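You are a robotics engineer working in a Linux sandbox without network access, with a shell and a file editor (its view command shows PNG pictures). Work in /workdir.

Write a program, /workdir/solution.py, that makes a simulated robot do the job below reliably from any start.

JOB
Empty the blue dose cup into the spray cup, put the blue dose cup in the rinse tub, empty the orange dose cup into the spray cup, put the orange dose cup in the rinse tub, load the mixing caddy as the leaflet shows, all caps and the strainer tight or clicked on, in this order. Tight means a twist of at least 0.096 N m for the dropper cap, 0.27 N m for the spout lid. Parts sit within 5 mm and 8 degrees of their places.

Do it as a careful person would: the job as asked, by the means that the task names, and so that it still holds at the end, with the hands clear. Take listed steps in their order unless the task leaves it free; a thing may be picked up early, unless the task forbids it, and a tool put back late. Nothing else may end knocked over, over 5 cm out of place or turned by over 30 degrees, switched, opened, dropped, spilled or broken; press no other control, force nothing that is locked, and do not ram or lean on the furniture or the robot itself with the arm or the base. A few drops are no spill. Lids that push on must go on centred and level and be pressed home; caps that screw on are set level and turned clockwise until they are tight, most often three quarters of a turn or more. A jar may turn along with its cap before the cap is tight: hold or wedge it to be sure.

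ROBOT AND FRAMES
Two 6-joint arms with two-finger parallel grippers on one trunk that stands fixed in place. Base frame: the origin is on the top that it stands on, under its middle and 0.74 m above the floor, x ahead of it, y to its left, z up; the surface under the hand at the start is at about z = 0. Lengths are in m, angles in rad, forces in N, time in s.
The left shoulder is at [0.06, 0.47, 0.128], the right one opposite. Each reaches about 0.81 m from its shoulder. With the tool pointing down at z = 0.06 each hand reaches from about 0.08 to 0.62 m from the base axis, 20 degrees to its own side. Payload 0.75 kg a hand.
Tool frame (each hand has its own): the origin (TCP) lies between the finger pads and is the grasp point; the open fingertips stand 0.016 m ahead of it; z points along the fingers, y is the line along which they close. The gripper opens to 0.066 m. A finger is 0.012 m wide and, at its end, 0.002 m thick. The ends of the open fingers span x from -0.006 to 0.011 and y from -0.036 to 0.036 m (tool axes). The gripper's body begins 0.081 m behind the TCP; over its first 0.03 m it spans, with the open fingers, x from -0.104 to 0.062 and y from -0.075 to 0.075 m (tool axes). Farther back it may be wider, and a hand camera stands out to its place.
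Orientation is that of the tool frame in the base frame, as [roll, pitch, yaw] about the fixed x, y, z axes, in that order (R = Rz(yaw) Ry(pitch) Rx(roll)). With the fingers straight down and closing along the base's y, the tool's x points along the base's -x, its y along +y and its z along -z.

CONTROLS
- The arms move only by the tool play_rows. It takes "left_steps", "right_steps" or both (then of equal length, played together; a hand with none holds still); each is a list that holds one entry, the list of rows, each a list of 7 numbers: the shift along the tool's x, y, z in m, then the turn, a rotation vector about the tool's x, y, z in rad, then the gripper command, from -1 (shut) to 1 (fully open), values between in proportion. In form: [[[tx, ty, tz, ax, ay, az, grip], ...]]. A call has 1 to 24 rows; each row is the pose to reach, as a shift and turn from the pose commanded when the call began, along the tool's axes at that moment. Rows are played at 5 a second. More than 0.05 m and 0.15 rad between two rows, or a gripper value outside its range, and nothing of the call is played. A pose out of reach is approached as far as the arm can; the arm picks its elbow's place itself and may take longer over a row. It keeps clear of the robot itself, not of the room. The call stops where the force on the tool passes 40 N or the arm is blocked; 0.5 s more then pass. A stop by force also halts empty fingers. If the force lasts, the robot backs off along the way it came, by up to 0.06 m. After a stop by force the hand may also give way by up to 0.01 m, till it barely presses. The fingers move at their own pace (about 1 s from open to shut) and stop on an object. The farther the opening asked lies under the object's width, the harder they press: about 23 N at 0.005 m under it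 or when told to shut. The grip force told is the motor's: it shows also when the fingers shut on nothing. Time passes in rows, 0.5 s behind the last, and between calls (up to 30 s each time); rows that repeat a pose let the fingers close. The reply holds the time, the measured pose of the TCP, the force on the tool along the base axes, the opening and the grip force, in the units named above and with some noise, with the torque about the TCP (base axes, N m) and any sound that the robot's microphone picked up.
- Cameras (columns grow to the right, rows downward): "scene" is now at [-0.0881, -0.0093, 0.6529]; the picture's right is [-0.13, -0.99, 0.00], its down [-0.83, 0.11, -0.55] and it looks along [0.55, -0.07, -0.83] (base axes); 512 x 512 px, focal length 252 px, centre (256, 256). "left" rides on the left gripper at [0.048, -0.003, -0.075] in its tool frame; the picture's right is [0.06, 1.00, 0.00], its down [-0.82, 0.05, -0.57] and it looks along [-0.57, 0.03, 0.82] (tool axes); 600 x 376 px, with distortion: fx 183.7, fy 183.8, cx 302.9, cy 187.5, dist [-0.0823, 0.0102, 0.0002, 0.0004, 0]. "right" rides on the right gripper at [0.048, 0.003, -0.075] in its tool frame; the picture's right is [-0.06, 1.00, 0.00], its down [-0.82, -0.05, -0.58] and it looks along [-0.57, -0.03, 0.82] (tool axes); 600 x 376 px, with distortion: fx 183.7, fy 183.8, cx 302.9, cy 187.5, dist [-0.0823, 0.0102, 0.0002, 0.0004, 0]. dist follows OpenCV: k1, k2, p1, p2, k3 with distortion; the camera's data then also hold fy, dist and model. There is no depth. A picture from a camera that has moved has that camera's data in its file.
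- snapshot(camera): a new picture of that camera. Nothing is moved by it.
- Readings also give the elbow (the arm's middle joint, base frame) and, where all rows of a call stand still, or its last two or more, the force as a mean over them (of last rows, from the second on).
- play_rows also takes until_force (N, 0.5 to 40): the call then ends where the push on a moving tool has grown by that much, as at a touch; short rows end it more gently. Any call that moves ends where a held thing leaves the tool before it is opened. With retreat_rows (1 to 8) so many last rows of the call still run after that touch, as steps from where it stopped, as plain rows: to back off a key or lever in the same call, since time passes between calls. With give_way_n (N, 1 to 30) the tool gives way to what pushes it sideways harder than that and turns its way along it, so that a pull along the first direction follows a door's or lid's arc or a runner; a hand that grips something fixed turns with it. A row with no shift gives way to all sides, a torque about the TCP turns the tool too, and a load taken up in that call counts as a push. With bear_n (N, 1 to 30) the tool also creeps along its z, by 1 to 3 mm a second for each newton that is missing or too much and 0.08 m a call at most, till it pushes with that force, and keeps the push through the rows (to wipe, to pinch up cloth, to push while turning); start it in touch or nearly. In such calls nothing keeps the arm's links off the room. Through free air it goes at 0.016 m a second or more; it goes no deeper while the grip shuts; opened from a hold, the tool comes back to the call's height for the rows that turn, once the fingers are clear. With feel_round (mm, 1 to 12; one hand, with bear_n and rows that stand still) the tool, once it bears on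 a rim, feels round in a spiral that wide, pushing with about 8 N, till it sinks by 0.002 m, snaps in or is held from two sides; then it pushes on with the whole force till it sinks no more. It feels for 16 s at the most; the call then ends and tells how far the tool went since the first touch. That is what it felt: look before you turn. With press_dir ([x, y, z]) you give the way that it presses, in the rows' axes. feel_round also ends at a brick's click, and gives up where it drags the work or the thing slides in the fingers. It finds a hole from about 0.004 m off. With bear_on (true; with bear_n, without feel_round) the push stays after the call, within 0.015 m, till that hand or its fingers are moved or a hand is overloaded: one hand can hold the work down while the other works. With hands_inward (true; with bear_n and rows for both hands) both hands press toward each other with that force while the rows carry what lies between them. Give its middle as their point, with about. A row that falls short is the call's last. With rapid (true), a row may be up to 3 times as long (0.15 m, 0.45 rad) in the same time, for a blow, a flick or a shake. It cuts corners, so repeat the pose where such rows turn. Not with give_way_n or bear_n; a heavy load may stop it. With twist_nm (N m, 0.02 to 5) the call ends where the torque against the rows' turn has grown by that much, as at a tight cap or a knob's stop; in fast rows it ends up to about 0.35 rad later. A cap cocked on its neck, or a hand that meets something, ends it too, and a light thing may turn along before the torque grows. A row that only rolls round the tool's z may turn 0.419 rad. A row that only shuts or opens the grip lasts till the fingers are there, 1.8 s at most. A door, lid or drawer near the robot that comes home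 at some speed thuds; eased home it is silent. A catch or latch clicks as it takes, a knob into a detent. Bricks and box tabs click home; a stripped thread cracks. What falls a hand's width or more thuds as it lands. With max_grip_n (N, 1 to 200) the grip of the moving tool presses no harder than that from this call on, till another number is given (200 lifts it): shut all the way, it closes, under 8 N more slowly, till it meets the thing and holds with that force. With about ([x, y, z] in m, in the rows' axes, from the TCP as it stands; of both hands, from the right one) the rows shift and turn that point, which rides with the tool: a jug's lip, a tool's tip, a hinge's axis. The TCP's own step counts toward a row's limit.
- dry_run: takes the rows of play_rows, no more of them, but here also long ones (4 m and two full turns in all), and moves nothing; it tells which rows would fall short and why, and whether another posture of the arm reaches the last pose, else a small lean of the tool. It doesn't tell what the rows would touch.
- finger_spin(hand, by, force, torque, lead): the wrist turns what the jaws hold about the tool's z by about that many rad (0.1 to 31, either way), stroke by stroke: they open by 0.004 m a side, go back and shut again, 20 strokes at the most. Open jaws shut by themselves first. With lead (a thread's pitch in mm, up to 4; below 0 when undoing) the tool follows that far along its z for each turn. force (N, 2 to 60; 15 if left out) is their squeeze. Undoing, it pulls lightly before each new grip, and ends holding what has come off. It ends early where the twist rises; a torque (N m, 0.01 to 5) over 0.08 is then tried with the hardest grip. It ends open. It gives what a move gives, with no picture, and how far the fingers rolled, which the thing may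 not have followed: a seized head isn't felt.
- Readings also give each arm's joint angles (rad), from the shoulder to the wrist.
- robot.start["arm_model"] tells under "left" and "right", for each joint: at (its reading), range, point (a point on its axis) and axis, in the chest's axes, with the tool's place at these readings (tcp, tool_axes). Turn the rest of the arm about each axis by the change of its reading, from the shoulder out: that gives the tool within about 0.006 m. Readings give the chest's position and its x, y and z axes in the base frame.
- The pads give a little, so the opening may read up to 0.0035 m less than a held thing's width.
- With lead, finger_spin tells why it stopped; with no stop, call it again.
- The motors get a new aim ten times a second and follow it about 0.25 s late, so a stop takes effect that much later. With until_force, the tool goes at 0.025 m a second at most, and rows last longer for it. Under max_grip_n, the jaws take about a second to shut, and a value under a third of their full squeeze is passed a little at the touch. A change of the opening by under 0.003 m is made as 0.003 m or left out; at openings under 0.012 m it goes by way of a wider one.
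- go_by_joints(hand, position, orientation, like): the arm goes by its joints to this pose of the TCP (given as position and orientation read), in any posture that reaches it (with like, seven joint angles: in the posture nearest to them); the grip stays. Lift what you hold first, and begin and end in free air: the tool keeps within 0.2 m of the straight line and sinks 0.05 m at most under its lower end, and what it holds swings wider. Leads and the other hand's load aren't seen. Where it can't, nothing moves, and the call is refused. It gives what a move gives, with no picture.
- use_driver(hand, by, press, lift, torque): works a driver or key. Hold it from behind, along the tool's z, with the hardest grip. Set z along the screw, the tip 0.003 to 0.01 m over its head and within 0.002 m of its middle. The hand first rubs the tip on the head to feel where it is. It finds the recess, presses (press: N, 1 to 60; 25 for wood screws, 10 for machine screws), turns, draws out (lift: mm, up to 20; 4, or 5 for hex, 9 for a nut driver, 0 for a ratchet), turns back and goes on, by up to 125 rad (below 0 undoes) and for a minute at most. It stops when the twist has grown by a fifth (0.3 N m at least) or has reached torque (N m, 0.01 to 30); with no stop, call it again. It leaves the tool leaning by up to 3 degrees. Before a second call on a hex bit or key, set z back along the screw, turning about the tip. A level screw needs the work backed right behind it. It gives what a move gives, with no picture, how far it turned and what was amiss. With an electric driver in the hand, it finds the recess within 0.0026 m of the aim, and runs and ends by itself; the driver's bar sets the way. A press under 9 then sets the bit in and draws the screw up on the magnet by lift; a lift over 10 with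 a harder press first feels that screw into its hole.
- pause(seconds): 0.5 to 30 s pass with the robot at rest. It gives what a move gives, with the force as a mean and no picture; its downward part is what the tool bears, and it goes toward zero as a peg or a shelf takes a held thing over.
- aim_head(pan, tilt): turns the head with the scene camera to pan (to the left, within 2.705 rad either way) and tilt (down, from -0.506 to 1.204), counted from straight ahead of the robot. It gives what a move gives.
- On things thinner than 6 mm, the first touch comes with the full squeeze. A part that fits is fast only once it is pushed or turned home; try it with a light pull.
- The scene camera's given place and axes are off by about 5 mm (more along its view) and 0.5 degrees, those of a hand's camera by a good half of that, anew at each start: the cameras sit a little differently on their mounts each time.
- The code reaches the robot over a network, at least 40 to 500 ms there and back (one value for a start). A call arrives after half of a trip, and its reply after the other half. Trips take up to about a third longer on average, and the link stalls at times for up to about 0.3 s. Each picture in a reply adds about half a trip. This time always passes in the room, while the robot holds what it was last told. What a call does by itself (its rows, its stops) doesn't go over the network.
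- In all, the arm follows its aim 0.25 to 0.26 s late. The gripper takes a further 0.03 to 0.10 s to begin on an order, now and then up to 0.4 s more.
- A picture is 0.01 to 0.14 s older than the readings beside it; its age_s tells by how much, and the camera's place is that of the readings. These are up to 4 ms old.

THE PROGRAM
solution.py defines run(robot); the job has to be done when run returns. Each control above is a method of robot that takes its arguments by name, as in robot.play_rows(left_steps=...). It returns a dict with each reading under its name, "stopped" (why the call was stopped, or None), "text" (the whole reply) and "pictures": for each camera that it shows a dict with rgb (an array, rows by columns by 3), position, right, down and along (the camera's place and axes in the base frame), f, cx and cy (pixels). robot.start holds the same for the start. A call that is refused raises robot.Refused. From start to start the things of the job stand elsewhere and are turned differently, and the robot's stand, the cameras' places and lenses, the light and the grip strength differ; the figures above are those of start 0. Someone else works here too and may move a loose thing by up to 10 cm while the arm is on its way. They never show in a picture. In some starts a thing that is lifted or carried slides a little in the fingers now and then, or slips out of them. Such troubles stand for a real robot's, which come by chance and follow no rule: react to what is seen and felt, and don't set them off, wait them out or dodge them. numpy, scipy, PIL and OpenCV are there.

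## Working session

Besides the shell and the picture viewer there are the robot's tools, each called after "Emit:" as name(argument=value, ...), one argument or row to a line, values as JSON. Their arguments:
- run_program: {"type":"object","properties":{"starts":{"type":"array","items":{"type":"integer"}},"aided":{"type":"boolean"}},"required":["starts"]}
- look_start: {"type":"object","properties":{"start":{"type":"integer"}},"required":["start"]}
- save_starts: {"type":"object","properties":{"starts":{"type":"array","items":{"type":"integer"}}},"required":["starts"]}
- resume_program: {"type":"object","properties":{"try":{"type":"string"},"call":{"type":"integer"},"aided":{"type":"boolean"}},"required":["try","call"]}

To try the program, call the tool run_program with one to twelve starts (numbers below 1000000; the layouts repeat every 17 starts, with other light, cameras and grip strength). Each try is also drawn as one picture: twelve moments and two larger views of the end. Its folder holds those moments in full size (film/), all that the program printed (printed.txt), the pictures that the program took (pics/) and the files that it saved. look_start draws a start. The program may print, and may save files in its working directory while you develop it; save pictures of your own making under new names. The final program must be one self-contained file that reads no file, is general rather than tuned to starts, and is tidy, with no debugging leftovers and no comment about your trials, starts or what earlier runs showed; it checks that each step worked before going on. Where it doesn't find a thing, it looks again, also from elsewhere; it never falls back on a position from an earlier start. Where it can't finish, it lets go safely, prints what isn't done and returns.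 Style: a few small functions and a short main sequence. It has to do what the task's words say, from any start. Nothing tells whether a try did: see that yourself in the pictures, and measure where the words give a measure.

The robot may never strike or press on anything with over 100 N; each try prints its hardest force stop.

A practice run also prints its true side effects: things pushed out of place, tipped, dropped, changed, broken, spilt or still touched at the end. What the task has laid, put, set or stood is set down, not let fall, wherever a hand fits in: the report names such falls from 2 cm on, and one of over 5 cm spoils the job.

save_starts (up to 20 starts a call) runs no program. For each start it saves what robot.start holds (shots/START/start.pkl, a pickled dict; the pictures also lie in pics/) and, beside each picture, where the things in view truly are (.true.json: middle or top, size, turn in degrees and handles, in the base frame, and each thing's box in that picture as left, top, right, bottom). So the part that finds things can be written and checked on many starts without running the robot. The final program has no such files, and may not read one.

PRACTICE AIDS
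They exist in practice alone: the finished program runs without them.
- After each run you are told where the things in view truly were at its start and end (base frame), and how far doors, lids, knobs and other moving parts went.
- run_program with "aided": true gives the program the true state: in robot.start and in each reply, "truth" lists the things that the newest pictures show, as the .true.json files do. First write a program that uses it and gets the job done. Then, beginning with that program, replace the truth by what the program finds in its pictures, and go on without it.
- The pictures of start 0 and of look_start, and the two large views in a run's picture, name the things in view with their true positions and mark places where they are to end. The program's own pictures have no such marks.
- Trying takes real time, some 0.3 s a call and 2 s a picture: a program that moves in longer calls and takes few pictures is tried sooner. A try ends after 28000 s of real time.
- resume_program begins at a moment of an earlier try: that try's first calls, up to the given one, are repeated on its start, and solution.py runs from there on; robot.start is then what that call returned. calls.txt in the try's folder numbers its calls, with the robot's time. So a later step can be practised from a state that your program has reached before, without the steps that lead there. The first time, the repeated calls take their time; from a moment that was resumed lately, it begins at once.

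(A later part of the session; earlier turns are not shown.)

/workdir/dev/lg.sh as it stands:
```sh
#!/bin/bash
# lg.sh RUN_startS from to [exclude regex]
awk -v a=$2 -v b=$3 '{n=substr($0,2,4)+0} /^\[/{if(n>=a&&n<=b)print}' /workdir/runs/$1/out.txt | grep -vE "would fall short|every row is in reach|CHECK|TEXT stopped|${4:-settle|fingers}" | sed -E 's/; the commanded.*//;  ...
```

```bash
cd /workdir; cat src/p7_handling.py
```

```text
# ---------------------------------------------------------------- choosing grips and places

PAD_MIDDLE = 2.5 * MM
FINGERTIPS, AJAR = shift(-3.5 * MM, 0, -0.016), 0.03
MIDDLE_OF_REACH = np.array([0.26, 0, 0])
AZIMUTHS = turn(Z, np.arange(0, 360, 10) * DEG)


@dataclass(eq=False)
class Grip:
    """The tool's pose on a round thing, the width between the fingers there, and how wide they open and how hard they press."""
    pose: np.ndarray
    width: float
    opening: float
    force: float
    cost: float


def grips(name, height, depth, leans, force=200, cost=0.0, slack=14):
    """Grips across a thing at a height in mm, which lies at a depth ahead of the TCP; the first lean on its axis is the best."""
    shape = SHAPES[name]
    width = 2 * np.interp(height * MM, shape.z, shape.r)
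    return [Grip(shift(z=height * MM) @ turn(Y, np.pi + lean * DEG) @ shift(-PAD_MIDDLE * min(abs(lean) / 30, 1), 0, -depth * MM),
                 width, min(width + slack * MM, OPENING), force, cost + abs(lean - leans[0]) / 40) for lean in leans]


def end_grips(name, depth, slack=12):
    """Grips on both ends of a thing that lies."""
    length = SHAPES[name].height
    return [Grip(shift(z=length / 2) @ turn(X, side * np.pi / 2) @ shift(-PAD_MIDDLE, 0, -depth * MM), length, length + slack * MM, 200, 2)
            for side in (1, -1)]


def cap_grips(name, height):
    return (grips(name, height - 8, 8, (0, 12, -12)) + grips(name, height - 6.5, 10, (30, -30, 45, -45, 60, -60), cost=1)
            + grips(name, height / 2, 10, (135, -135), cost=1) + end_grips(name, 8))


def bottle_grips(name, waist):
    return (grips(name, SHAPES[name].height / MM - 8, 8, (0, 15, -15, 30, -30))
            + grips(name, waist, 2, (50, -50, 65, -65, 40, -40), cost=1.5)
            + grips(name, 0.71 * waist, 8, (70, -70, 90, -90, 115, -115, 50, -50), cost=2, slack=10)
            + grips(name, 0.5 * waist, 8, (70, -70, 90, -90, 115, -115), cost=2, slack=10))


GRIPS = {
    **{state + name: bottle_grips(state + name, waist) for name, waist in zip(BOTTLES, (92, 72, 58)) for state in ("", "capped ")},
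    **{name: cap_grips(name, 19) for name in DROPPER_CAPS},
    **{name: grips(name, 29, 6, (40, 30, -40, -30, -55, 15, 0), force=7) for name in DOSE_CUPS},
    "spray cup": grips("spray cup", 68, 4, (0, 15, -15, 30, -30, 45, -45), force=14),
    "capped spray cup": grips("capped spray cup", 99, 10, (0, 12, -12, 25, -25, 40, -40)),
    "spout lid": grips("spout lid", 28, 11, (0, 12, -12, 25, -25)),
    "strainer": (grips("strainer", 18.5, 12, (45, -45, 55, -55, 35, -35, 0, 80, -80, 100, -100, 135, -135), slack=11)
                 + end_grips("strainer", 13, slack=9)),
    "dust cap": cap_grips("dust cap", 28),
}


@dataclass
class Seat:
    """Where a thing belongs: a pose on another thing, or on the table, and how far it goes in after the first touch."""
    base: Thing
    offset: np.ndarray
    depth: float = 0.0

    @property
    def pose(self):
        return self.base.pose @ self.offset if self.base else self.offset

    def moved(self, step):
        return Seat(self.base, self.offset @ step, self.depth)

    def miss(self, thing):
        """Where a thing's foot is, seen from the seat."""
        return (inverse(self.pose) @ thing.pose)[:3, 3]

    def holds(self, thing):
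        miss = self.miss(thing)
        return (norm(miss[:2]) < (4 if self.depth else 15) * MM and -9 * MM < miss[Z] < 3.5 * MM
                and tilt_of(inverse(self.pose) @ thing.pose) < 6 * DEG and not thing.holder)


@contextmanager
def imagined(thing, seat):
    """Has a thing on a seat for the time being."""
    kept = thing.anchor, thing.holder, thing.base
    thing.anchor, thing.holder, thing.base = seat.offset @ inverse(thing.local_pose) @ thing.anchor, None, seat.base
    yield
    thing.anchor, thing.holder, thing.base = kept


def posture_cost(q):
    """Low where the joints are far from their limits and the wrist is not wound up; high at the limits, endless beyond."""
    spare = limit_room(q)
    cost = 0.25 * q[..., 3] ** 2 + 0.06 * q[..., 5] ** 2 + 2 * np.maximum(0.45 - spare, 0) + 6 * (spare < 0)
    return np.where(spare > -0.03, cost, np.inf)


def tightness_cost(gaps):
    return np.where(gaps > 0.5 * MM, 0.4 / np.maximum(gaps / MM, 0.5) ** 0.5, np.inf)


def holding_costs(world, arm, thing, seat, hold, opening):
    """For each azimuth of a hold, how awkward it is to have a thing on a seat, to back off from it and to lift it."""
    tools = seat.pose @ AZIMUTHS @ hold
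    q = arm.joints_to(np.array([tools, tools @ shift(z=-0.05), shift(z=0.02 + seat.depth) @ tools]))
    costs = posture_cost(q[0]) + np.where(limit_room(q[1:]).min(0) > -0.05, 0, np.inf)
    lever = norm(seat.pose[:2, 2] * (hold[2, 3] - 0.44 * thing.shape.height)) * (thing.name.endswith(BOTTLES) and lies(seat.pose))
    costs += np.where((tilt_of(tools) > 100 * DEG) & (lever < 0.022), 8 * tools[:, 2, 1] ** 2 + 120 * lever, np.inf)
    fine = np.isfinite(costs)
    if fine.any():
        gaps = room(world, arm, q[:, fine], opening, without=[thing]) - [[0], [4 * MM], [2 * MM]]
        costs[fine] += tightness_cost(gaps.min(0)) + 2 * arm.is_near_body(q[1, fine], opening)
    return costs + world.whims() + world.whims(len(costs)) / 2


def grip_costs(world, thing, seat):
    """How awkward it is to hold a thing on a seat, for each arm, grip and azimuth."""
    return np.array([[holding_costs(world, arm, thing, seat, grip.pose, grip.opening) + grip.cost / 2
                      for grip in GRIPS[thing.name]] for arm in world.arms])


@dataclass
class Hold:
    """An arm with a grip at one azimuth of a thing, or at several in the order of a clockwise turn."""
    arm: Arm
    grip: Grip
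    poses: np.ndarray
    slant: float = 0.0


def standoff(distance, slant):
    """The tool drawn back from a thing, straight or at a slant along the gap between the fingers."""
    return shift(distance * np.sin(slant), 0, -distance * np.cos(slant))


def taking_costs(world, thing):
    """How awkward it is, for each arm and grip, to take a thing from where it is; if it is held, only that grip is to be had."""
    if thing.holder:
        return np.array([[0 if arm is thing.holder and grip is arm.grip else np.inf for grip in GRIPS[thing.name]] for arm in world.arms])
    return grip_costs(world, thing, Seat(None, thing.pose)).min(-1)


def choose_hold(world, thing, later_costs):
    """The best hold on a thing where it is, given what each arm and grip will cost later on; None if there is none."""
    costs = grip_costs(world, thing, Seat(None, thing.pose)) + later_costs[..., None]
    for arm, number, azimuth in zip(*np.unravel_index(cheapest(costs.ravel())[:40], costs.shape)):
        grip = GRIPS[thing.name][number]
        if world.arms[arm].is_allowed(thing.pose @ AZIMUTHS[azimuth] @ grip.pose, grip.opening, 6 * MM):
            return Hold(world.arms[arm], grip, AZIMUTHS[azimuth] @ grip.pose)
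    return None


def free_seats(world, thing, near):
    """Resting poses on the bare table and the boards, with room around them, those near a place first."""
    spots = grid(np.arange(0.13, 0.45, 0.02), np.arange(-0.34, 0.35, 0.02), [0])
    floors = world.floor_under(spots[:, None] + (thing.shape.radius + 0.012) * circle(12))
    spots = spots[(np.ptp(floors, axis=1) == 0) & (floors[:, 0] < 0.01)]
    gaps = clearance(spots[:, None] + UP * 0.025 + thing.shape.radius * circle(12), world.obstacles(thing)).min(1)
    spots = spots[np.argsort(norm(spots[:, :2] - near) - 6 * gaps)[:np.sum(gaps > 0.015)]]
    for _ in range(6):
        if len(spots):
            yield Seat(None, world.resting(thing, spots[:1], False)[0])
            spots = spots[norm(spots - spots[0]) > 0.06]


def stopover_seats(world, thing):
    """Free seats near the middle; a thing that does not stand may also be laid down, with any heading."""
    seats = list(free_seats(world, thing, (0.27, np.clip(thing.middle[Y], -0.1, 0.1))))
    spots = np.array([[*seat.pose[:2, 3], heading] for seat in seats for heading in np.arange(0, 360, 90) * DEG])
    poses = world.resting(thing, spots.reshape(-1, 3), True)
    skins = carry(poses, thing.shape.skin)
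    free = (np.ptp(world.floor_under(skins), axis=1) == 0) & (clearance(skins, world.obstacles(thing)).min(1) > 0.012)
    lying = [Seat(None, pose) for pose in poses[free][:12]]
    return seats * (thing.name != "strainer") + lying * bool(lies(thing.pose) or thing.name == "strainer")


def stopover(world, thing, final_costs):
    """A seat to which a thing can be brought and from which it can be gripped so as to go on, with each grip's cost there."""
    seats, first_costs = stopover_seats(world, thing), taking_costs(world, thing)
    costs = [grip_costs(world, thing, seat).min(-1) for seat in seats]
    totals = [(first_costs + cost).min() + min((cost + final_costs).min(), 50) + tilt_of(seat.pose) for seat, cost in zip(seats, costs)]
    if not np.isfinite(min(totals, default=np.inf)):
        raise Trouble(f"neither hand can take the {thing.name} anywhere")
    return seats[np.argmin(totals)], costs[np.argmin(totals)]


def turned_seat(world, arm, thing, seat):
    """The seat, spun about its axis so that the arm gets the held thing there best."""
    hold = inverse(thing.local_pose)
    costs = holding_costs(world, arm, thing, seat, hold, arm.grip.opening)
    if not np.isfinite(costs.min()):
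        raise Trouble(f"the {arm.name} arm cannot bring the {thing.name} to its place")
    return seat.moved(AZIMUTHS[np.argmin(costs + 0.15 * effort(arm.q, arm.joints_to(seat.pose @ AZIMUTHS @ hold)))])


# ---------------------------------------------------------------- picking and placing

def confirm(cell, arm, thing, *around):
    """Looks from where the hand is and makes sure that a thing, and others if in view, are still there; tells how far it has moved."""
    before, shares = thing.middle, cell.look(arm, thing, *around)
    moved = norm(thing.middle - before)
    for seen in (thing, *around):
        if max(shares.get(part, part not in thing.stack()) for part in seen.stack()) < FOUND_SHARE or moved > 0.015 and not thing.holder:
            seen.doubted = True
            raise Trouble(f"the {seen.name} is not where it was")
    return moved


def approach(cell, thing, hold):
    """Brings the open fingers round a thing, looking on the way."""
    arm = hold.arm
    arm.opening = hold.grip.opening
    travel(cell.world, arm, arm.joints_to(thing.pose @ hold.poses @ standoff(0.05, hold.slant)))
    confirm(cell, arm, thing)
    arm.settle(thing.pose @ hold.poses @ standoff(0.026, hold.slant), 1.5 * MM)
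    confirm(cell, arm, thing)
    arm.settle(thing.pose @ hold.poses, 0.8 * MM)


def squeeze(arm, thing, grip):
    arm.set_fingers(0, grip.force)
    if not -6 * MM < arm.width - grip.width < 3 * MM:
        raise Trouble(f"the fingers did not get the {thing.name}")


def pick(cell, thing, hold):
    """Grips a thing, which centres it between the fingers, and lifts it; if it slides far, it is put back."""
    arm, grip = hold.arm, hold.grip
    approach(cell, thing, hold)
    base, height = thing.base, thing.middle[Z]
    error = gap(arm.tool, thing.pose @ hold.poses) * (1, 0, 1, 0, 1, 0)
    squeeze(arm, thing, grip)
    thing.put(arm.tool @ nudge(error) @ inverse(hold.poses), np.array([1.5 * MM, 0.5 * MM, 1.5 * MM, 1.5 * DEG, 3 * DEG, 1.5 * DEG]), arm)
    arm.grip = grip
    arm.glide(shift(z=0.02) @ arm.tool)
    if confirm(cell, arm, thing) > 0.011:
        arm.glide(shift(z=height - thing.middle[Z]) @ arm.tool, 0.004, free=False)
        let_go(cell, thing, base)
        raise Trouble(f"the {thing.name} slides in the fingers")


def tool_for(thing, seat, height):
    """The tool's pose at which the held thing is at a height over its seat."""
    return shift(z=height) @ seat.pose @ inverse(thing.local_pose)


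def lower(thing, seat):
    """Lowers a held thing step by step; false if it meets something before it is on its seat."""
    arm = thing.holder
    arm.settle(tool_for(thing, seat, seat.depth + 2.5 * MM), 0.6 * MM if seat.depth else 1.5 * MM, thing.local_pose[:3, 3])
    for height in [*np.arange(seat.depth - 5 * MM, MM, -9 * MM), -2 * MM]:
        for further in 0, 1.5 * MM, 3 * MM:
            arm.glide(tool_for(thing, seat, height - further), 0.004, free=False)
            if (thing.pose - seat.pose)[Z, 3] < max(height, 0) + 3 * MM:
                break
        else:
            return False
    return True


def set_down(cell, thing, seat):
    """Carries a held thing over a seat, lines it up, with the other hand's camera if it has to fit, and lowers it."""
    world, arm, helper, postures = cell.world, thing.holder, thing.holder.partner, []
    thing.goal = seat = turned_seat(world, arm, thing, seat)
    around = [seat.base] if seat.base else []
    travel(world, arm, arm.joints_to(tool_for(thing, seat, seat.depth + 0.02)))
    for attempt in range(7):
        confirm(cell, arm, thing, *around)
        if seat.depth:
            arm.settle(tool_for(thing, seat, seat.depth + 6 * MM), MM, thing.local_pose[:3, 3])
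            if attempt < 2:
                with suppress(Trouble):
                    cell.aim(helper, seat.pose[:3, 3] + UP * seat.depth, 0.07 + thing.shape.reach, postures)
                    postures.append(helper.q)
            if cell.look(helper if postures else arm).get(thing, 1) < MISSED_SHARE:
                raise Trouble(f"the {thing.name} is not where the hand should have it")
        arrived = lower(thing, seat.moved(shift(*(attempt > 1) * MM * circle(5)[attempt % 5])))
        for base in around:
            base.jostle()
        if arrived:
            return
        arm.glide(tool_for(thing, seat, seat.depth + 6 * MM))
    raise Trouble(f"the {thing.name} does not go onto its place")


def back_off(arm, opening, slant=0):
    """Takes the strain out of the arm, opens the fingers and draws them away."""
    arm.follow([arm.q], free=False)
    arm.set_fingers(opening)
    arm.glide(arm.tool @ standoff(0.04, slant), 0.01)


def let_go(cell, thing, base=None):
    arm = thing.holder
    thing.put(thing.pose, spread(1.2 * MM, 2 * MM, 2 * DEG, 2 * DEG), base=base)
    if thing.rides:
        thing.put(base.pose @ shift(z=thing.local_pose[Z, 3]), spread(0.4 * MM, 2 * MM, DEG, 0), base=base)
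        base.jostle()
    back_off(arm, arm.grip.opening)
    confirm(cell, arm, thing)
    cell.rest()


def hover(cell, arm, thing, hold):
    """Brings the fingertips to just above a place on a thing, and shuts them after a look between them."""
    arm.opening = AJAR
    travel(cell.world, arm, arm.joints_to(shift(z=0.025) @ thing.pose @ hold))
    confirm(cell, arm, thing)
    arm.set_fingers(0)
    arm.settle(shift(z=3 * MM) @ thing.pose @ hold, MM)


def lift_off(cell, arm):
    arm.glide(shift(z=0.03) @ arm.tool, 0.01)
    arm.opening = OPENING
    cell.rest()


def rolling_tools(thing, side):
    """Paths on which the edge of the fingertips rolls a lying thing to one side, for some postures of the hand."""
    shape = thing.shape
    belly = along(carry(thing.pose, UP[None] * shape.z[shape.r > 0.95 * shape.radius].mean())[0], UP, side)
    for first, lean, roll in grid([-25, -10, 5], [25, 15, 35], [0, 180]) * DEG:
        angles = np.linspace(first, 30 * DEG, 6)
        edges = belly @ shift(shape.radius * (angles - first + np.sin(angles)), 0, shape.radius * np.cos(angles))
        yield edges @ turn(Y, np.pi + lean) @ shift(6.5 * MM) @ turn(Z, roll) @ FINGERTIPS


def roll_away(cell, thing):
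    """Rolls a thing that lies where no hand can take it a little toward the side with more room."""
    world, side = cell.world, unit(np.cross(thing.pose[:3, 2], UP))
    skin, walls = carry(thing.pose, thing.shape.skin), world.obstacles(thing)
    side = max((side, -side), key=lambda way: clearance(skin + 0.015 * way, walls).mean() + way @ (MIDDLE_OF_REACH - thing.middle) / 100)
    plans = list(product(rolling_tools(thing, side) if lies(thing.pose) else [], world.arms))
    costs = [posture_cost(arm.joints_to(tools)).max() + tightness_cost(room(world, arm, arm.joints_to(tools), AJAR, without=[thing]).min())
             for tools, arm in plans]
    for tools, arm in (plans[number] for number in cheapest(costs + np.arange(len(plans)) / 10 + world.whims(len(plans)))):
        if arm.is_allowed(tools[0], AJAR, 3 * MM):
            holds = inverse(thing.pose) @ tools
            hover(cell, arm, thing, holds[0])
            arm.go(arm.joints_to(shift(z=-1.5 * MM) @ thing.pose @ holds), 0.003, push=-3 * UP)
            thing.put(shift(*thing.shape.radius * side) @ thing.pose, world.resting_spread(thing, 5 * MM))
            lift_off(cell, arm)
            return find(cell, thing)
    raise Trouble(f"neither hand can get at the {thing.name}")


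def first_hold(world, thing, later_costs):
    """The best hold for what is to come, or else one that gets a thing to a stopover; None if there is neither."""
    with suppress(Trouble):
        return choose_hold(world, thing, later_costs) or choose_hold(world, thing, stopover(world, thing, later_costs)[1])
    return None


def take_for(cell, thing, later_costs):
    """Gets a thing into a hand, with a grip that suits what is to come; sets it down and grips anew if need be."""
    world = cell.world
    for _ in range(7):
        costs = later_costs()
        if not thing.holder:
            hold = first_hold(world, thing, costs)
            if not hold:
                roll_away(cell, thing)
                continue
            pick(cell, thing, hold)
        if np.isfinite(taking_costs(world, thing) + costs).any():
            return
        set_down(cell, thing, stopover(world, thing, costs)[0])
        let_go(cell, thing)
    raise Trouble(f"no grip on the {thing.name} suits")


def put(cell, thing, seat):
    """Brings a thing to a seat, unless it is there already."""
    if not seat.holds(thing):
        take_for(cell, thing, lambda: grip_costs(cell.world, thing, seat).min(-1))
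        set_down(cell, thing, seat)
        let_go(cell, thing, seat.base)
    if not seat.holds(thing):
        raise Trouble(f"the {thing.name} does not sit right")


def keep(cell, thing, seat):
    """Looks whether a thing is still on its seat, and puts it back if not."""
    find(cell, thing)
    cell.rest()
    put(cell, thing, seat)


def make_room(cell, thing, cost):
    """Moves a thing to a free seat if what is to be done with it costs much, and much less there."""
    world, cost_here = cell.world, cost()
    if cost_here < 6:
        return
    best, taking = (cost_here - 2, None), taking_costs(world, thing)
    for seat in free_seats(world, thing, MIDDLE_OF_REACH[:2]):
        with imagined(thing, seat):
            total = cost() + (taking + grip_costs(world, thing, seat).min(-1)).min() / 4
        if total < best[0]:
            best = total, seat
    if best[1]:
        put(cell, thing, best[1])


# ---------------------------------------------------------------- pouring

POUR_TILTS = np.arange(0, 126, 12.5) * DEG


def pouring_tools(dose, cup, hold, heading, side):
    """The tool's poses as a dose cup tips, toward a heading and over a side of its rim, into the cup's mouth."""
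    mouth = carry(cup.pose, UP[None] * cup.shape.height)[0] + UP * cup.shape.radius * np.sin(tilt_of(cup.pose)) / 2
    heights = 14 * MM + 36 * MM * np.maximum(np.cos(POUR_TILTS), 0) ** 2
    lips = (shift(*mouth) @ turn(Z, heading))[..., None, :, :] @ shift(-6 * MM, 0, heights) @ turn(Y, POUR_TILTS)
    return lips @ (shift(-dose.shape.radius, 0, -dose.shape.height) @ turn(Z, side) @ hold)[..., None, :, :]


def plan_pour(world, arm, dose, cup, hold, width):
    """The cost, heading and side of the best pour with a hold; the liquid runs out between the fingers."""
    closing = np.arctan2(hold[1, 1], hold[0, 1])
    heading, side = grid(np.arange(0, 360, 15) * DEG, np.array([60, 90, 120, -60, -90, -120]) * DEG - closing).T
    q = arm.joints_to(pouring_tools(dose, cup, hold, heading, side))
    costs = posture_cost(q).max(-1) + np.where(np.abs(np.diff(q, axis=1)).max((1, 2)) < 0.6, 0, np.inf) + np.cos(side + closing) ** 2
    plans = [(np.inf, None, None)]
    for best in cheapest(costs)[:20]:
        spare = room(world, arm, q[best], width, (dose, inverse(hold))).min()
        if spare > 2 * MM:
            plans.append((costs[best] + 6 * (spare < 4.5 * MM), heading[best], side[best]))
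        if spare > 4.5 * MM:
            break
    return min(plans, key=lambda plan: plan[0])


def pouring_costs(world, dose, cup):
    return np.array([[plan_pour(world, arm, dose, cup, grip.pose, grip.width)[0] for grip in GRIPS[dose.name]] for arm in world.arms])


def pour(cell, dose, cup):
    """Tips a held dose cup over the cup, looking while it is still too upright to run, and lets it drain."""
    world, arm = cell.world, dose.holder
    cost, *way = plan_pour(world, arm, dose, cup, inverse(dose.local_pose), arm.width)
    if not np.isfinite(cost):
        raise Trouble(f"the {dose.name} cannot be tipped over the {cup.name}")

    def path():
        return arm.joints_to(pouring_tools(dose, cup, inverse(dose.local_pose), *way))

    travel(world, arm, arm.joints_to(shift(z=0.012) @ arm.tool_at(path()[0])))
    confirm(cell, arm, dose, cup)
    arm.go(path()[:4], 0.015)
    confirm(cell, arm, dose, cup)
    arm.settle(arm.tool_at(path()[3]), 2 * MM)
    arm.go(path()[4:], 0.008)
    cell.robot.pause(seconds=5)
    world.belief.loosen(cup.slot[6:], (4 * MM) ** 2)
    confirm(cell, arm, dose)
    tilt = tilt_of(dose.pose)
    arm.go(path()[::-1], 0.02)
    if tilt < 105 * DEG:
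        raise Trouble(f"the {dose.name} did not tip far enough")


def empty(cell, dose, cup, next_seat):
    """Empties a dose cup into the cup, if possible with a grip that also gets it to its next seat."""
    world = cell.world

    def costs():
        return pouring_costs(world, dose, cup) + np.minimum(grip_costs(world, dose, next_seat).min(-1), 10)

    if not dose.holder:
        make_room(cell, cup, lambda: costs().min())
    take_for(cell, dose, costs)
    pour(cell, dose, cup)
```

```bash
cd /workdir/dev; export OMP_NUM_THREADS=1; cat rp.py; cat x4.py; W=170 ./lg.sh 043_start30 0 400 '^$' | head -80; ls ../runs/043_start30 ../runs/043_start30/views
```

```text
# offline replay of a logged run from a checkpoint
from dv import *
import glob,os,copy
class End(BaseException): pass
class Refused(Exception): pass
class Replay:
    Refused=Refused
    def __init__(s,run,n):
        s.d=f'/workdir/runs/{run}'; s.log=pickle.load(open(s.d+'/log.pkl','rb')); s.n=n; s.start=s.log[0][2]
        s.files=sorted((f for f in glob.glob(s.d+'/pics/*.png') if not os.path.basename(f).startswith('000_')),key=lambda f:int(os.path.basename(f).split('_')[0]))
        s.snaps=[i for i,l in enumerate(s.log) if l[0]=='snapshot']
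    def __getattr__(s,name):
        if name.startswith('__'): raise AttributeError(name)
        def f(**k):
            if s.n+1>=len(s.log): raise End('log over')
            if s.log[s.n+1][0]!=name=='go_by_joints': raise Refused()
            if s.log[s.n+1][0]!=name: raise End(f'diverged at {s.n+1}: {name} vs {s.log[s.n+1][0]}')
            s.n+=1; r=dict(s.log[s.n][2])
            if name=='snapshot': r['pictures']={k['camera']:s.picture(s.n)}
            return r
        return f
    def picture(s,n):
        f=s.files[s.snaps.index(n)]; p=json.load(open(f[:-3]+'json')); p['rgb']=cv2.imread(f)[...,::-1].copy(); return p
def resume(run,step):
    cell,n=pickle.load(open(f'/workdir/runs/{run}/ck_{step}.pkl','rb')); R=Replay(run,n); cell.robot=R
    for a in cell.arms: a.robot=R
    for a,b in (cell.arms,cell.arms[::-1]): a.partner=b
    return cell,R
def frozen(cell,*more):
    R=cell.robot; cell.robot=None; st=cell.steps; cell.steps=None; v=cell.view; cell.view=None
    for a in cell.arms: a.robot=None
    s=pickle.dumps((cell,*more)); cell.robot=R; cell.steps=st; cell.view=v
    for a in cell.arms: a.robot=R
    return s
from rp import *
run=sys.argv[1]
_l=Cell.look; ims=[]
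def look(self,camera,*f,**k):
    sh=_l(self,camera,*f,**k); t=self.world['spray cup']; b=self.world.belief; i=t.slot[6]
    if t in sh:
        print(self.robot.n,camera.name,'%.2f level %.1f +- %.1f'%(sh[t],1000*b.mean[i],1000*b.covariance[i,i]**.5),'dist %.2f'%norm(self.view.eye-t.middle))
        ims.append(overlay(self.world,self.view,crop=(t.middle,t.shape.reach*1.3,400)))
    return sh
Cell.look=look
for step in map(int,sys.argv[2].split(',')):
    cell,R=resume(run,step); print('step',step)
    try: attempt(cell,*cell.steps[0][1:])
    except (End,Trouble) as e: print(e)
tile(ims[-12:],4,'/tmp/a.png')
[ 0] survey 
[ 5] tour vague_looks=3
[ 7] look left caddy:100(2.0,0.1) cup_boa:91(4.6,0.0) bot_boa:92(2.2,0.4) rin_tub:89(4.0,0.2)
[ 10] look left rin_tub:81(2.1,0.1)
[ 13] look left rin_tub:72(1.3,0.1)
[ 16] look left caddy:96(2.5,0.2) cup_boa:85(3.2,0.2) bot_boa:78(2.1,0.1) rin_tub:67(3.7,0.3)
[ 18] look left 
[ 20] look left 
[ 22] look left 
[ 24] look left 
[ 28] look right caddy:100(1.2,0.1) bot_boa:77(1.7,0.2)
[ 30] look right caddy:100(1.2,0.1) bot_boa:100(1.5,0.1)
[ 33] look right 
[ 35] look right bot_boa:100(1.0,0.1)
[ 38] look right caddy:88(1.4,0.1) bot_boa:100(1.9,0.1)
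[ 41] look right 
[ 43] look right 
[ 45] look right 
[ 47] find spray cup
[ 47] inspect spray cup
[ 49] look right bot_boa:100(1.0,0.1) spr_cup:83(0.6,1.3)
[ 51] look right 
[ 51] -> 0.7849
[ 51] INSPECTED spray cup 0.78 agree 0.78 rate 0.85 [-281.8 629.9 14.8]
[ 51] find paint
[ 51] inspect paint
[ 53] look right 
[ 55] look right 
[ 55] -> 0.8246
[ 55] INSPECTED paint 0.82 agree 0.82 rate 0.69 [ 9.5 -1.3 0.4]
[ 55] find gloss
[ 55] inspect gloss
[ 57] look right blu_dos:99(1.4,0.3) ora_dos:94(1.4,0.0)
[ 59] look right 
[ 59] -> 0.8488
[ 59] INSPECTED gloss 0.85 agree 0.85 rate 0.46 [ 8.5 -0.9 -0.2]
[ 59] find orange cap
[ 59] inspect orange cap
[ 61] look right 
[ 63] look right 
[ 63] -> 0.823
[ 63] INSPECTED orange cap 0.82 agree 0.82 rate 0.95 [7.9 0.8 0.5]
[ 63] find_open_end orange cap
[ 65] look right ora_cap:84
[ 65] hollowness -0.01
[ 65] find blue cap
[ 65] inspect blue cap
[ 67] look right 
[ 70] look right 
[ 70] -> 0.9112
[ 70] INSPECTED blue cap 0.91 agree 0.91 rate 0.95 [ 8.2 -2.3 0.7]
[ 70] find_open_end blue cap
[ 72] look right blu_cap:96
[ 72] hollowness -0.06
[ 72] find black cap
[ 72] inspect black cap
[ 74] look right 
[ 76] look right 
[ 76] -> 0.8458
[ 76] INSPECTED black cap 0.85 agree 0.85 rate 0.81 [ 7.7 -3.5 0.5]
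[ 76] find_open_end black cap
[ 78] look right bla_cap:92
[ 78] hollowness -0.07
[ 78] find dust cap
[ 78] inspect dust cap
[ 80] look right 
[ 82] look right 
[ 82] -> 0.9421
[ 82] INSPECTED dust cap 0.94 agree 0.94 rate 0.95 [ 6.6 -2.7 0.4]
[ 82] find_open_end dust cap
[ 84] look right dus_cap:97
[ 84] hollowness -0.03
[ 84] find orange dose cup
[ 84] inspect orange dose cup
[ 88] look left ora_dos:93(1.4,0.1)
[ 90] look left 
[ 90] -> 0.9536
[ 90] INSPECTED orange dose cup 0.95 agree 0.95 rate 0.95 [ 4.2 -1.9 -0.2]
[ 90] find spout lid
[ 90] inspect spout lid
../runs/043_start30:
calls.txt
ck_0.pkl
ck_end.pkl
film
film.png
log.pkl
moves.pkl
out.txt
ov
pics
printed.txt
solution.py
views

../runs/043_start30/views:
146_reducer.pkl
189_reducer.pkl
```

```bash
cd /workdir; cat src/p2b_things.py src/p3_vision.py
```

```text
def dose_cup(colour):
    return Lathe((0, 0, 0, colour), (14, 0, 0.5, colour), (17.6, 44, 0, colour), (0, 44, 0, colour))


def bottle(radius, shoulder, neck_foot, neck_radius, collar_top, height, colour, collar, *labels):
    return Lathe((0, 0, 0, colour), (radius, 0, 2.5, colour), *((radius, z, 0, band) for z, band in labels),
                 (radius, shoulder, 3, colour), (neck_radius, neck_foot, 0, collar), (neck_radius, collar_top, 0, colour),
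                 (neck_radius, height, 0.3, colour), (0, height, 0, colour))


def plain_cap(radius, height, colour):
    return Lathe((0, 0, 0, colour), (radius, 0, 0.3, colour), (radius, height, 1, colour), (0, height, 0, colour))


@dataclass
class Thread:
    """The cap that belongs on a jar, how far it overlaps the jar when set on and when tight, and the twist to reach."""
    cap: str
    loose: float
    tight: float
    torque: float


HOLES = {"reducer": (0.038, 0.080, 0.0265, 0.008), "gloss": (0.038, -0.005, 0.022, 0.008),
         "paint": (0.038, -0.080, 0.019, 0.008), "spray cup": (-0.038, 0.0, 0.027, 0.008)}
FLATS = {
    "caddy": Block(*levels(160, 250, 0, 32), SLATE, BLACK, tuple(HOLES.values())),
    "cup board": Block(*levels(250, 180, 0, 8), WOOD, WOOD),
    "bottle board": Block(*levels(250, 160, 0, 8), WOOD, WOOD),
    "rinse tub": Tub(160, 90, 22, 4, PURPLE),
    "leaflet": Block((0, 0, 190, -210, 210), (266, 130, 134, -210, 210), WHITE, WHITE),
}
PARTS = {
    "reducer": bottle(25.6, 122.3, 128.5, 11.6, 137.7, 148, WHITE, ORANGE, (40, GREY), (100, WHITE)),
    "gloss": bottle(21.1, 92.4, 98.5, 10.6, 107.8, 118, SKY, BLUE, (31.5, GREY), (70, SKY)),
    "paint": bottle(18.1, 70.5, 77.5, 9.6, 86.5, 97, WHITE, BLACK),
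    "spray cup": ClearCup(26, 82, 44),
    "blue dose cup": dose_cup(BLUE),
    "orange dose cup": dose_cup(ORANGE),
    "spout lid": Lathe((0, 0, 0, GREY), (29.9, 0, 0.5, GREY), (29.9, 13.8, 1, GREY), (20, 13.8, 0, GREY), (16, 20, 0, GREY),
                       (10, 20, 0, GREY), (10, 34, 0.3, GREY), (6.5, 34, 0, BLACK), (0, 34, 0, BLACK)),
    "orange cap": plain_cap(14.65, 19, ORANGE),
    "blue cap": plain_cap(13.65, 19, BLUE),
    "black cap": plain_cap(12.65, 19, BLACK),
    "dust cap": plain_cap(13.7, 28.3, RED),
    "strainer": Lathe((0, 0, 0, YELLOW), (6.1, 0, 0.5, YELLOW), (6.1, 13.3, 0, YELLOW), (8.5, 13.3, 0, YELLOW),
                      (8.5, 22.3, 0.3, YELLOW), (0, 22.3, 0, YELLOW)),
}
BOTTLES, DROPPER_CAPS = ("reducer", "gloss", "paint"), ("orange cap", "blue cap", "black cap")
THREADS = {**{jar: Thread(cap, 10.5 * MM, 14.5 * MM, 0.17) for jar, cap in zip(BOTTLES, DROPPER_CAPS)},
           "spray cup": Thread("spout lid", 6 * MM, 10.5 * MM, 0.31)}
SHAPES = {**FLATS, **PARTS, **{"capped " + jar: Capped(PARTS[jar], PARTS[thread.cap], PARTS[jar].height - thread.tight)
                               for jar, thread in THREADS.items()}}
DOSE_CUPS = ("blue dose cup", "orange dose cup")
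OPEN_CUPS = (*DOSE_CUPS, "spray cup", "capped spray cup")
FINGERS = [(sign, Block((z0, x0, x1, *sorted((sign * y0, sign * y1))), (z1, x2, x3, *sorted((sign * y2, sign * y3))), spacing=spacing))
           for sign in (1, -1) for z0, x0, x1, y0, y1, z1, x2, x3, y2, y3, spacing in
           ((-45, -23, 25, 6, 27, 16, -3, 10.5, 0, 3, (30, 30, 7)), (-78, -24, 24, 6, 28, -45, -23, 25, 6, 27, 25))]
HAND_BLOCKS = [Block((z0, x0, x1, -half, half), (z1, x2, x3, -half, half)) for z0, x0, x1, z1, x2, x3, half in
               ((-97, -28, 28, -77, -28, 28, 75), (-133, -80, -25, -113, -111, -25, 22), (-113, -111, -70, -94, -104, -96, 22),
                (-93, 28, 63, -72, 28, 63, 12), (-130, -37, 20, -97, -37, 20, 20), (-215, -32, 36, -130, -36, 38, 36))]
FOREARM_BLOCK = Block((-30, -28, 28, -36, 36), (325, -28, 28, -36, 36), spacing=35)
UPPER_ARM_BLOCK = Block((0, -25, 25, -45, 45), (320, -25, 80, -45, 45), spacing=30)
PEDESTAL = Lathe((0, 0, 0, BLACK), (106, 0, 0, BLACK), (106, 9, 0, BLACK), (72, 9, 0, BLACK), (72, 160, 0, BLACK), (0, 160, 0, BLACK))
POLE_FOOT, POLE = plain_cap(52, 30, SLATE), Block((0, -34, 34, -30, 30), (560, -125, -80, -24, 24))
FIXTURES = [(PEDESTAL, shift(*place[:2])) for place in SHOULDERS.values()] + [(POLE_FOOT, shift()), (POLE, shift())]
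TABLE_LOW, TABLE_HIGH = np.array([-0.04, -0.70]), np.array([0.72, 0.54])
FLOOR_HEIGHTS = {"caddy": 0.032, "cup board": 0.008, "bottle board": 0.008, "rinse tub": 0.004}
STANDING_OR_LYING = ((False, [0]), (True, np.arange(0, 360, 15) * DEG))
WAYS_TO_REST = {**{name: ((False, np.arange(-24, 25, 4) * DEG),) for name in FLATS},
                "rinse tub": ((False, np.arange(-90, 90, 6) * DEG),), "spout lid": STANDING_OR_LYING[:1]}


# ---------------------------------------------------------------- pictures

TABLE_RGB = np.array([119, 148, 127], np.float32)
# Ranges of hue, saturation and brightness, in the light that gives the table TABLE_RGB.
PALETTE = (
    (TABLE, (-170, -120), (0.045, 0.14), (-0.9, 0.4)),
    (GROUND, (-170, -120), (0.05, 0.14), (-0.8, 0.4)),
    (GROUND, (-65, -25), (0.06, 0.16), (-0.6, 0.4)),
    (WOOD, (-65, -25), (0.045, 0.14), (-1.3, 0.35)),
    (BLACK, (-360, 360), (-1, 0.045), (-9, -0.35)),
    (BLACK, (-360, 360), (-1, 0.11), (-9, -0.95)),
    (GREY, (-360, 360), (-1, 0.042), (-9, 0.2)),
    (GREY, (-360, 360), (-1, 0.11), (-9, -0.95)),
    (SLATE, (-360, 360), (-1, 0.035), (-0.55, 0.0)),
    (WHITE, (-360, 360), (-1, 0.045), (-0.12, 9)),
    (ORANGE, (-62, -20), (0.165, 1), (-9, 9)),
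    (BLUE, (98, 142), (0.115, 1), (-9, 0.5)),
    (BLUE, (95, 155), (0.06, 1), (-9, -0.5)),
    (SKY, (100, 170), (0.025, 0.22), (-0.45, 9)),
    (YELLOW, (-108, -66), (0.12, 1), (-0.9, 9)),
    (RED, (-14, 14), (0.16, 1), (-9, 9)),
    (PURPLE, (42, 88), (0.07, 1), (-9, 0.4)),
)
# The same colours under sheen or in glaring light, where they count only against a background that is none of these.
PALE_PALETTE = (
    (ORANGE, (-95, -15), (0.06, 1), (-9, 9)),
    (BLUE, (92, 155), (0.04, 1), (-9, 0.5)),
    (SKY, (-360, 360), (-1, 0.045), (0.1, 9)),
    (YELLOW, (-112, -62), (0.06, 1), (0.2, 9)),
    (RED, (-20, 20), (0.07, 1), (-9, 9)),
    (PURPLE, (35, 92), (0.035, 1), (-9, 9)),
)


@lru_cache
def colour_table(pale=False):
    """How surely each shade is each colour, from 0 to 1."""
    red, green, blue = grid(*[np.arange(80) * 4.0 + 2] * 3).T
    total = red + green + blue + 30
    features = (np.arctan2(blue - green, red - green) / DEG, np.hypot(blue - green, red - green) / total,
                np.log(total / (TABLE_RGB.sum() + 30)))
    table = np.zeros((len(total), OTHER + 1), np.float32)
    for colour, *ranges in PALETTE + PALE_PALETTE * pale:
        inside = [np.clip(0.5 + np.minimum(value - low, high - value) / blur, 0, 1)
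                  for value, (low, high), blur in zip(features, ranges, (12, 0.025, 0.2))]
        table[:, colour] = np.maximum(table[:, colour], np.prod(inside, 0))
    return table


def shade_of(rgb, gain):
    """The colour table's row for each pixel; where bright light has clipped the red of a warm colour, it is guessed."""
    red, green, blue = np.moveaxis(rgb.astype(np.float32), -1, 0)
    red = red + np.maximum(green - blue, 0) * ((red > 248) & (red - green > 0.4 * (green - blue)))
    red, green, blue = (np.clip(channel * factor / 4, 0, 79).astype(np.int32) for channel, factor in zip((red, green, blue), gain))
    return (red * 80 + green) * 80 + blue


def told_camera(picture):
    axes = Rotation.from_matrix(np.stack([picture["right"], picture["down"], picture["along"]], -1))
    return pose_of(picture["position"], axes.as_matrix())


class View:
    """A picture with the camera that took it and the robot's parts as they stood."""

    def __init__(self, camera, picture, robot_bodies):
        self.camera, self.rgb, self.robot_bodies = camera, picture["rgb"], robot_bodies
        self.setting = camera.setting(told_camera(picture))
        self.focal = np.array([picture["f"], picture.get("fy", picture["f"])])
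        self.centre = np.array([picture["cx"], picture["cy"]]) - 0.5
        self.lens = picture.get("dist", np.zeros(5))
        pixels = self.rgb[::2, ::2].reshape(-1, 3).astype(np.float32)
        table = pixels[(pixels[:, 1] > 1.15 * pixels[:, 0]) & (pixels[:, 1] > 1.08 * pixels[:, 2]) & (pixels[:, 1] > 50)]
        if len(table) > 1500:
            camera.gain = TABLE_RGB / np.median(table, 0)
        self.gain, self.shades = camera.gain, shade_of(self.rgb, camera.gain)
        self.refresh()

    def refresh(self):
        self.pose = self.camera.camera_at(self.setting)
        self.eye = self.pose[:3, 3]

    def twists(self):
        return self.camera.belief.twists(self.camera.slot, lambda errors: self.camera.camera_at(self.setting, errors))

    def project(self, points):
        """Pixels of points, and whether they lie in the picture."""
        x, y, depth = (self.pose[:3, :3].T @ (points - self.eye).reshape(-1, 3).T).reshape(3, *points.shape[:-1])
        x, y = x / np.maximum(depth, 1e-3), y / np.maximum(depth, 1e-3)
        (k1, k2, p1, p2), square = self.lens[:4], x * x + y * y
        scale = 1 + square * (k1 + k2 * square) + 2 * (p2 * x + p1 * y)
        column = (x * scale + square * p2) * self.focal[0] + self.centre[0]
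        row = (y * scale + square * p1) * self.focal[1] + self.centre[1]
        inside = (column > 3) & (row > 3) & (column < self.rgb.shape[1] - 4) & (row < self.rgb.shape[0] - 4) & (square < 5)
        return np.stack([column, row], -1).clip(-100, 1000), inside

    def shades_at(self, points):
        pixels, inside = self.project(points)
        cells = (pixels * inside[..., None] + 0.5).astype(int)
        return self.shades[cells[..., 1], cells[..., 0]], inside

    def brightness(self, points):
        pixels = self.project(points)[0][None].astype(np.float32)
        return np.median(cv2.remap(self.rgb, pixels, None, cv2.INTER_LINEAR).sum(-1))

    def strips(self, pixels, normals, offsets):
        """The colours along a line across each outline point."""
        lines = pixels[:, None] + offsets[:, None] * normals[:, None]
        image, sideways = self.rgb.astype(np.float32), normals[:, None, ::-1] * (1, -1)
        return sum(cv2.remap(image, (lines + k * sideways).astype(np.float32), None, cv2.INTER_CUBIC, borderMode=cv2.BORDER_REPLICATE)
                   for k in (-1, 0, 1)) / 3


def hidden(eye, points, bodies, margin):
    """Whether the lines of sight to points pass through one of the bodies, or nearer to it than the margin."""
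    length, rays = norm(points - eye), unit(points - eye)
    blocked = np.zeros(len(points), bool)
    for shape, pose in bodies:
        middle = pose[:3, :3] @ shape.opaque.middle + pose[:3, 3] - eye
        nearest = rays @ middle
        half = np.sqrt(np.maximum((shape.opaque.reach + margin) ** 2 - middle @ middle + nearest ** 2, 0))
        start, end = np.maximum(nearest - half, 0), np.minimum(nearest + half, length - 2 * MM)
        near = np.nonzero((start < end) & ~blocked)[0]
        if not len(near):
            continue
        way = np.linspace(start[near], end[near], 24, axis=-1)
        distance = shape.opaque.distance(carry(inverse(pose), eye + way[..., None] * rays[near, None]))
        blocked[near] = (distance < np.minimum(0.1 * (length[near, None] - way) - 0.8 * MM, margin)).any(-1)
    return blocked


def find_edges(view, outline, pixels, normals, reach):
    """For each outline point: how far out along its normal the fitting edge lies, and how sure that is."""
    offsets = np.arange(-np.ceil(reach.max()) - 4, np.ceil(reach.max()) + 4.1, 0.5)
    strips = view.strips(pixels, normals, offsets)
    strength = 2 * norm(gaussian_filter1d(strips * view.gain, 1.2, axis=1, order=1))
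    shades = shade_of(strips, view.gain)
    inner = gaussian_filter1d([colour_table()[shades, outline["inner"][:, None]], colour_table(True)[shades, outline["inner"][:, None]] / 2], 1)
    before, behind = np.roll(inner, 4, -1), np.roll(inner, -4, -1)
    clear, crease = (outline["inner"] == CLEAR)[:, None], (outline["inner"] == outline["outer"])[:, None]
    fine = np.clip((5 - reach[:, None]) / 2.5, 0, 1)
    colours = np.where(crease, 0, (before - behind).max(0, initial=0)) + fine * np.where(clear, 0.5, 0.08 + 0.3 * before[0])
    peak = (strength >= np.roll(strength, 1, 1)) & (strength >= np.roll(strength, -1, 1)) & (np.abs(offsets) <= reach[:, None])
    sureness = peak * np.clip((strength - 2) / 6, 0, 1) * colours
    best = (sureness * np.sqrt(np.minimum(strength, 25)) * np.exp(-(offsets / reach[:, None]) ** 2)).argmax(1).clip(1, len(offsets) - 2)
    rows = np.arange(len(best))
    left, middle, right = (strength[rows, best + k] for k in (-1, 0, 1))
    between = np.clip((left - right) / np.minimum(left - 2 * middle + right, -1e-6), -1, 1)
    return offsets[best] + 0.25 * between, np.minimum(sureness[rows, best], 1)


@lru_cache(None)
def sketch(shape, direction):
    """Pairs of points just inside and outside a shape's outline, and its colour there, from a rough direction."""
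    eye = shape.middle + 0.4 * unit(np.array(direction) + 0.01)
    outline = shape.outline(eye)
    outline = outline[(outline["inner"] != outline["outer"]) & (outline["inner"] != CLEAR)]
    outline = outline[~hidden(eye, outline["point"], [(shape, np.eye(4))], -0.5 * MM)]
    outline = outline[np.linspace(0, len(outline) - 1, min(len(outline), int(24 + 400 * shape.reach))).astype(int)]
    sight = unit(outline["point"] - eye)
    across = unit(np.cross(outline["tangent"], sight))
    across *= np.sign((across * outline["outward"]).sum(-1, keepdims=True)) * np.clip(shape.reach / 5, 3 * MM, 4.5 * MM)
    return np.stack([outline["point"] - across, outline["point"] + across], 1), outline["inner"]


def resemblance(view, shape, poses):
    """How well a picture shows a shape at each of many poses, 1 at best; the more poses, the fewer points."""
    stride = 1 + min(len(poses) // 700, 3)
    poses = shape.facing(poses, view.eye)
    eyes = carry(inverse(poses), view.eye[None])[:, 0]
    directions = np.round(4 * unit(eyes - shape.middle)).astype(int)
    groups, scores = directions @ (100, 10, 1), np.zeros(len(poses))
    for group in np.unique(groups):
        members = groups == group
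        direction = directions[members.argmax()]
        pairs, colours = (values[::stride] for values in sketch(shape, tuple(direction)))
        shades, inside = view.shades_at(carry(poses[members], pairs.swapaxes(0, 1)[:, None]))
        inner, outer = colour_table()[shades, colours]
        ground_inside, ground_outside = colour_table()[shades, np.where(colours == WOOD, TABLE, GROUND)]
        votes = inner * (1 - 0.85 * outer) + 0.45 * (1 - inner) * ((1 - ground_inside) * ground_outside - ground_inside)
        pale_inner, pale_outer = colour_table(True)[shades, colours]
        votes += pale_inner * (1 - pale_outer) * np.maximum(0.8 - votes, 0)
        scores[members] = (inside.all(0) * votes).sum(-1) / np.maximum(inside.all(0).sum(-1), 0.6 * len(colours))
    return scores
```

```bash
cd /workdir/dev; export OMP_NUM_THREADS=1; W=170 ./lg.sh 043_start30 90 400 '^\[ *[0-9]+\] look (left|right) $' | head -80; cat dv.py; sed -n '/class ClearCup/,/^class Capped/p' ../src/p2_shapes.py
```

```text
[ 90] look left 
[ 90] -> 0.9536
[ 90] INSPECTED orange dose cup 0.95 agree 0.95 rate 0.95 [ 4.2 -1.9 -0.2]
[ 90] find spout lid
[ 90] inspect spout lid
[ 92] look left blu_dos:89(2.2,0.4)
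[ 94] look left 
[ 94] -> 0.9476
[ 94] INSPECTED spout lid 0.95 agree 0.95 rate 0.47 [ 3.7 -3.4 -0.2]
[ 94] find blue dose cup
[ 94] inspect blue dose cup
[ 96] look left 
[ 98] look left 
[ 98] -> 0.8366
[ 98] INSPECTED blue dose cup 0.84 agree 0.84 rate 0.70 [ 3.9 -4.4 -0.6]
[ 98] find strainer
[ 98] inspect strainer
[ 100] look left rin_tub:41 gloss:0
[ 102] look left 
[ 102] -> 0.953
[ 102] INSPECTED strainer 0.95 agree 0.95 rate 0.88 [ 3.3 -2.8 -0.6]
[ 102] find reducer
[ 104] tour 
[ 106] look left 
[ 109] look left 
[ 112] look left 
[ 115] look left ora_cap:18
[ 117] look left 
[ 120] look left 
[ 123] look left 
[ 125] look left 
[ 129] look right 
[ 131] look right 
[ 134] look right 
[ 136] look right 
[ 139] look right 
[ 141] look right 
[ 143] look right 
[ 145] look right 
[ 147] tour 
[ 149] look left 
[ 152] look left 
[ 155] look left blu_dos:44
[ 158] look left spr_cup:0 ora_cap:23
[ 160] look left 
[ 163] look left 
[ 166] look left 
[ 168] look left 
[ 172] look right 
[ 174] look right 
[ 177] look right 
[ 179] look right 
[ 182] look right 
[ 184] look right 
[ 186] look right 
[ 188] look right 
[ 189] TROUBLE the reducer is nowhere to be seen
[ 189] FOUND caddy:[ 0.327 -0.051 0.016],0 cup_boa:[0.312 0.196 0.004],0 bot_boa:[ 0.328 -0.288 0.004],0 rin_tub:[0.279 0.393 0.011],0 leafl:[ 0.623 -0.051 0.133],0 reduc
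[ 189] GAPS gloss:[ 8.3 -1.4 -0.5],0/0.0 paint:[ 9.2 -1.7 -0.2],0/0.0 spr_cup:[-281.9 629.7 14.9],0/90.5 blu_dos:[ 3.9 -4.4 -0.6],0/0.1 ora_dos:[ 4.2 -2. -0.1],0/0.3 spo_
[ 189] STEP 0 empty the blue dose cup real 455
[ 189] make_room spray cup function
[ 189] pick spray cup hold(right,grip(w52,l-45),1)
[ 189] approach spray cup hold(right,grip(w52,l-45),1)
[ 191] look right spr_cup:67(1.8,1.1)
[ 193] settle right calls 2 err [-0.6 0.9 -0.8] [-0. -4. -4.]
[ 194] look right spr_cup:66
[ 195] settle right calls 1 err [-0.2 0.4 0.5] [ 2. -2. -5.]
[ 196] fingers right (0,14) -> 0.0497 11.6 moved [-0.3 -0.5 -0.2]
[ 198] look right spr_cup:58(1.3,0.5)
[ 198] set_down spray cup seat(None,[0.25 0.16 0.008])
[ 198] TROUBLE no clear way for the right arm
[ 198] recover keep_load=1
[ 198] find rinse tub
[ 198] inspect rinse tub
[ 200] look left 
[ 202] look left 
[ 202] reconsidered rinse tub [ 0.279 0.393 -0. ] 0 -> [0.28 0.391 0. ] 0
[ 202] -> 0.7685
[ 202] INSPECTED rinse tub 0.77 agree 0.77 rate 0.95 [ 3.1 -5.1 -0. ]
[ 203] make_room spray cup function
# dev helpers on top of lib
import pickle,json,time,sys
sys.path.insert(0,'/workdir/dev')
import lib
from lib import *
np.set_printoptions(precision=4,suppress=True,linewidth=200)
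def tile(ims,n,path):
    h,w=max(i.shape[0] for i in ims),max(i.shape[1] for i in ims); W=np.zeros((h*((len(ims)+n-1)//n),w*n,3),np.uint8)
    for j,im in enumerate(ims): W[j//n*h:j//n*h+im.shape[0],j%n*w:j%n*w+im.shape[1]]=im
    cv2.imwrite(path,W[...,::-1])
def readq(arm,r):
    arm.q=JOINT_SIGNS[arm.name]*np.array(r[arm.name+'_joint angles'])[[0,1,3,4,5,6]]; arm.width=r[arm.name+'_width']
def new_world():
    b=Belief(); arms=[ArmModel(b,n) for n in('left','right')]; arms[0].partner,arms[1].partner=arms[::-1]; return World(b,arms)
def overlay(w,view,s=1,robot=False,crop=None):
    A=np.array([[s,0,(s-1)/2],[0,s,(s-1)/2]],float); size=(int(view.rgb.shape[1]*s),int(view.rgb.shape[0]*s))
    if crop is not None:
        c=view.project(crop[0])[0]; s=crop[2]/(2*crop[1]*view.focal[0]/norm(crop[0]-view.eye)); A=np.array([[s,0,crop[2]/2-s*c[0]],[0,s,crop[2]/2-s*c[1]]]); size=(crop[2],crop[2])
    im=cv2.warpAffine(view.rgb,A,size,flags=cv2.INTER_CUBIC)
    def dots(P,c):
        uv,ok=view.project(P)
        for u in (uv[ok]@A[:,:2].T+A[:,2]).round().astype(int):
            if 0<=u[0]<size[0] and 0<=u[1]<size[1]: im[u[1]:u[1]+1+(s>2.5),u[0]:u[0]+1+(s>2.5)]=c
    for t in w.known(): dots(t.placed(w.visible_outline(view,t)),(255,0,255))
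    if robot:
        for sh,p in view.robot_bodies+FIXTURES: dots(carry(p,sh.skin),(255,255,0))
    return im
def truth_name(t):
    n=t['name'].replace(' dropper','').replace('paint strainer','strainer').replace('mixing ','').replace(' inside','')
    if n=='dropper cap': n={29:'orange cap',27:'blue cap',25:'black cap'}[round(t['size'][0]*1000)]
    return n
def truths(s):
    T={}
    for c in('scene','left','right'):
        for t in json.load(open(f'/workdir/shots/{s%17}/pics/000_{c}.true.json'))['things']: T.setdefault(truth_name(t),t)
    return T
if not hasattr(lib,'look_over'): lib.look_over=None
class ClearCup(Lathe):
    """A cup of which mostly the white paint in it shows."""

    def __init__(self, radius, height, level):
        super().__init__((0, 0, 0, CLEAR), (radius, 0, 1, CLEAR), (radius, height, 0, CLEAR), (0, height, 0, CLEAR))
        self.opaque = Lathe((0, 0, 0, WHITE), (radius - 0.3, 0, 2, WHITE), (radius - 0.3, level, 0, WHITE), (0, level, 0, WHITE))

    def outline(self, eye):
        paint, wall = self.opaque.outline(eye), super().outline(eye)
        depth = self.opaque.height - paint["point"][:, 2]
        paint["liquid"] = depth < 1e-6
        return np.concatenate([paint[paint["liquid"] | (depth > 0.006)], wall[wall["point"][:, 2] > self.opaque.height + 0.015]])


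class Capped(Lathe):
```

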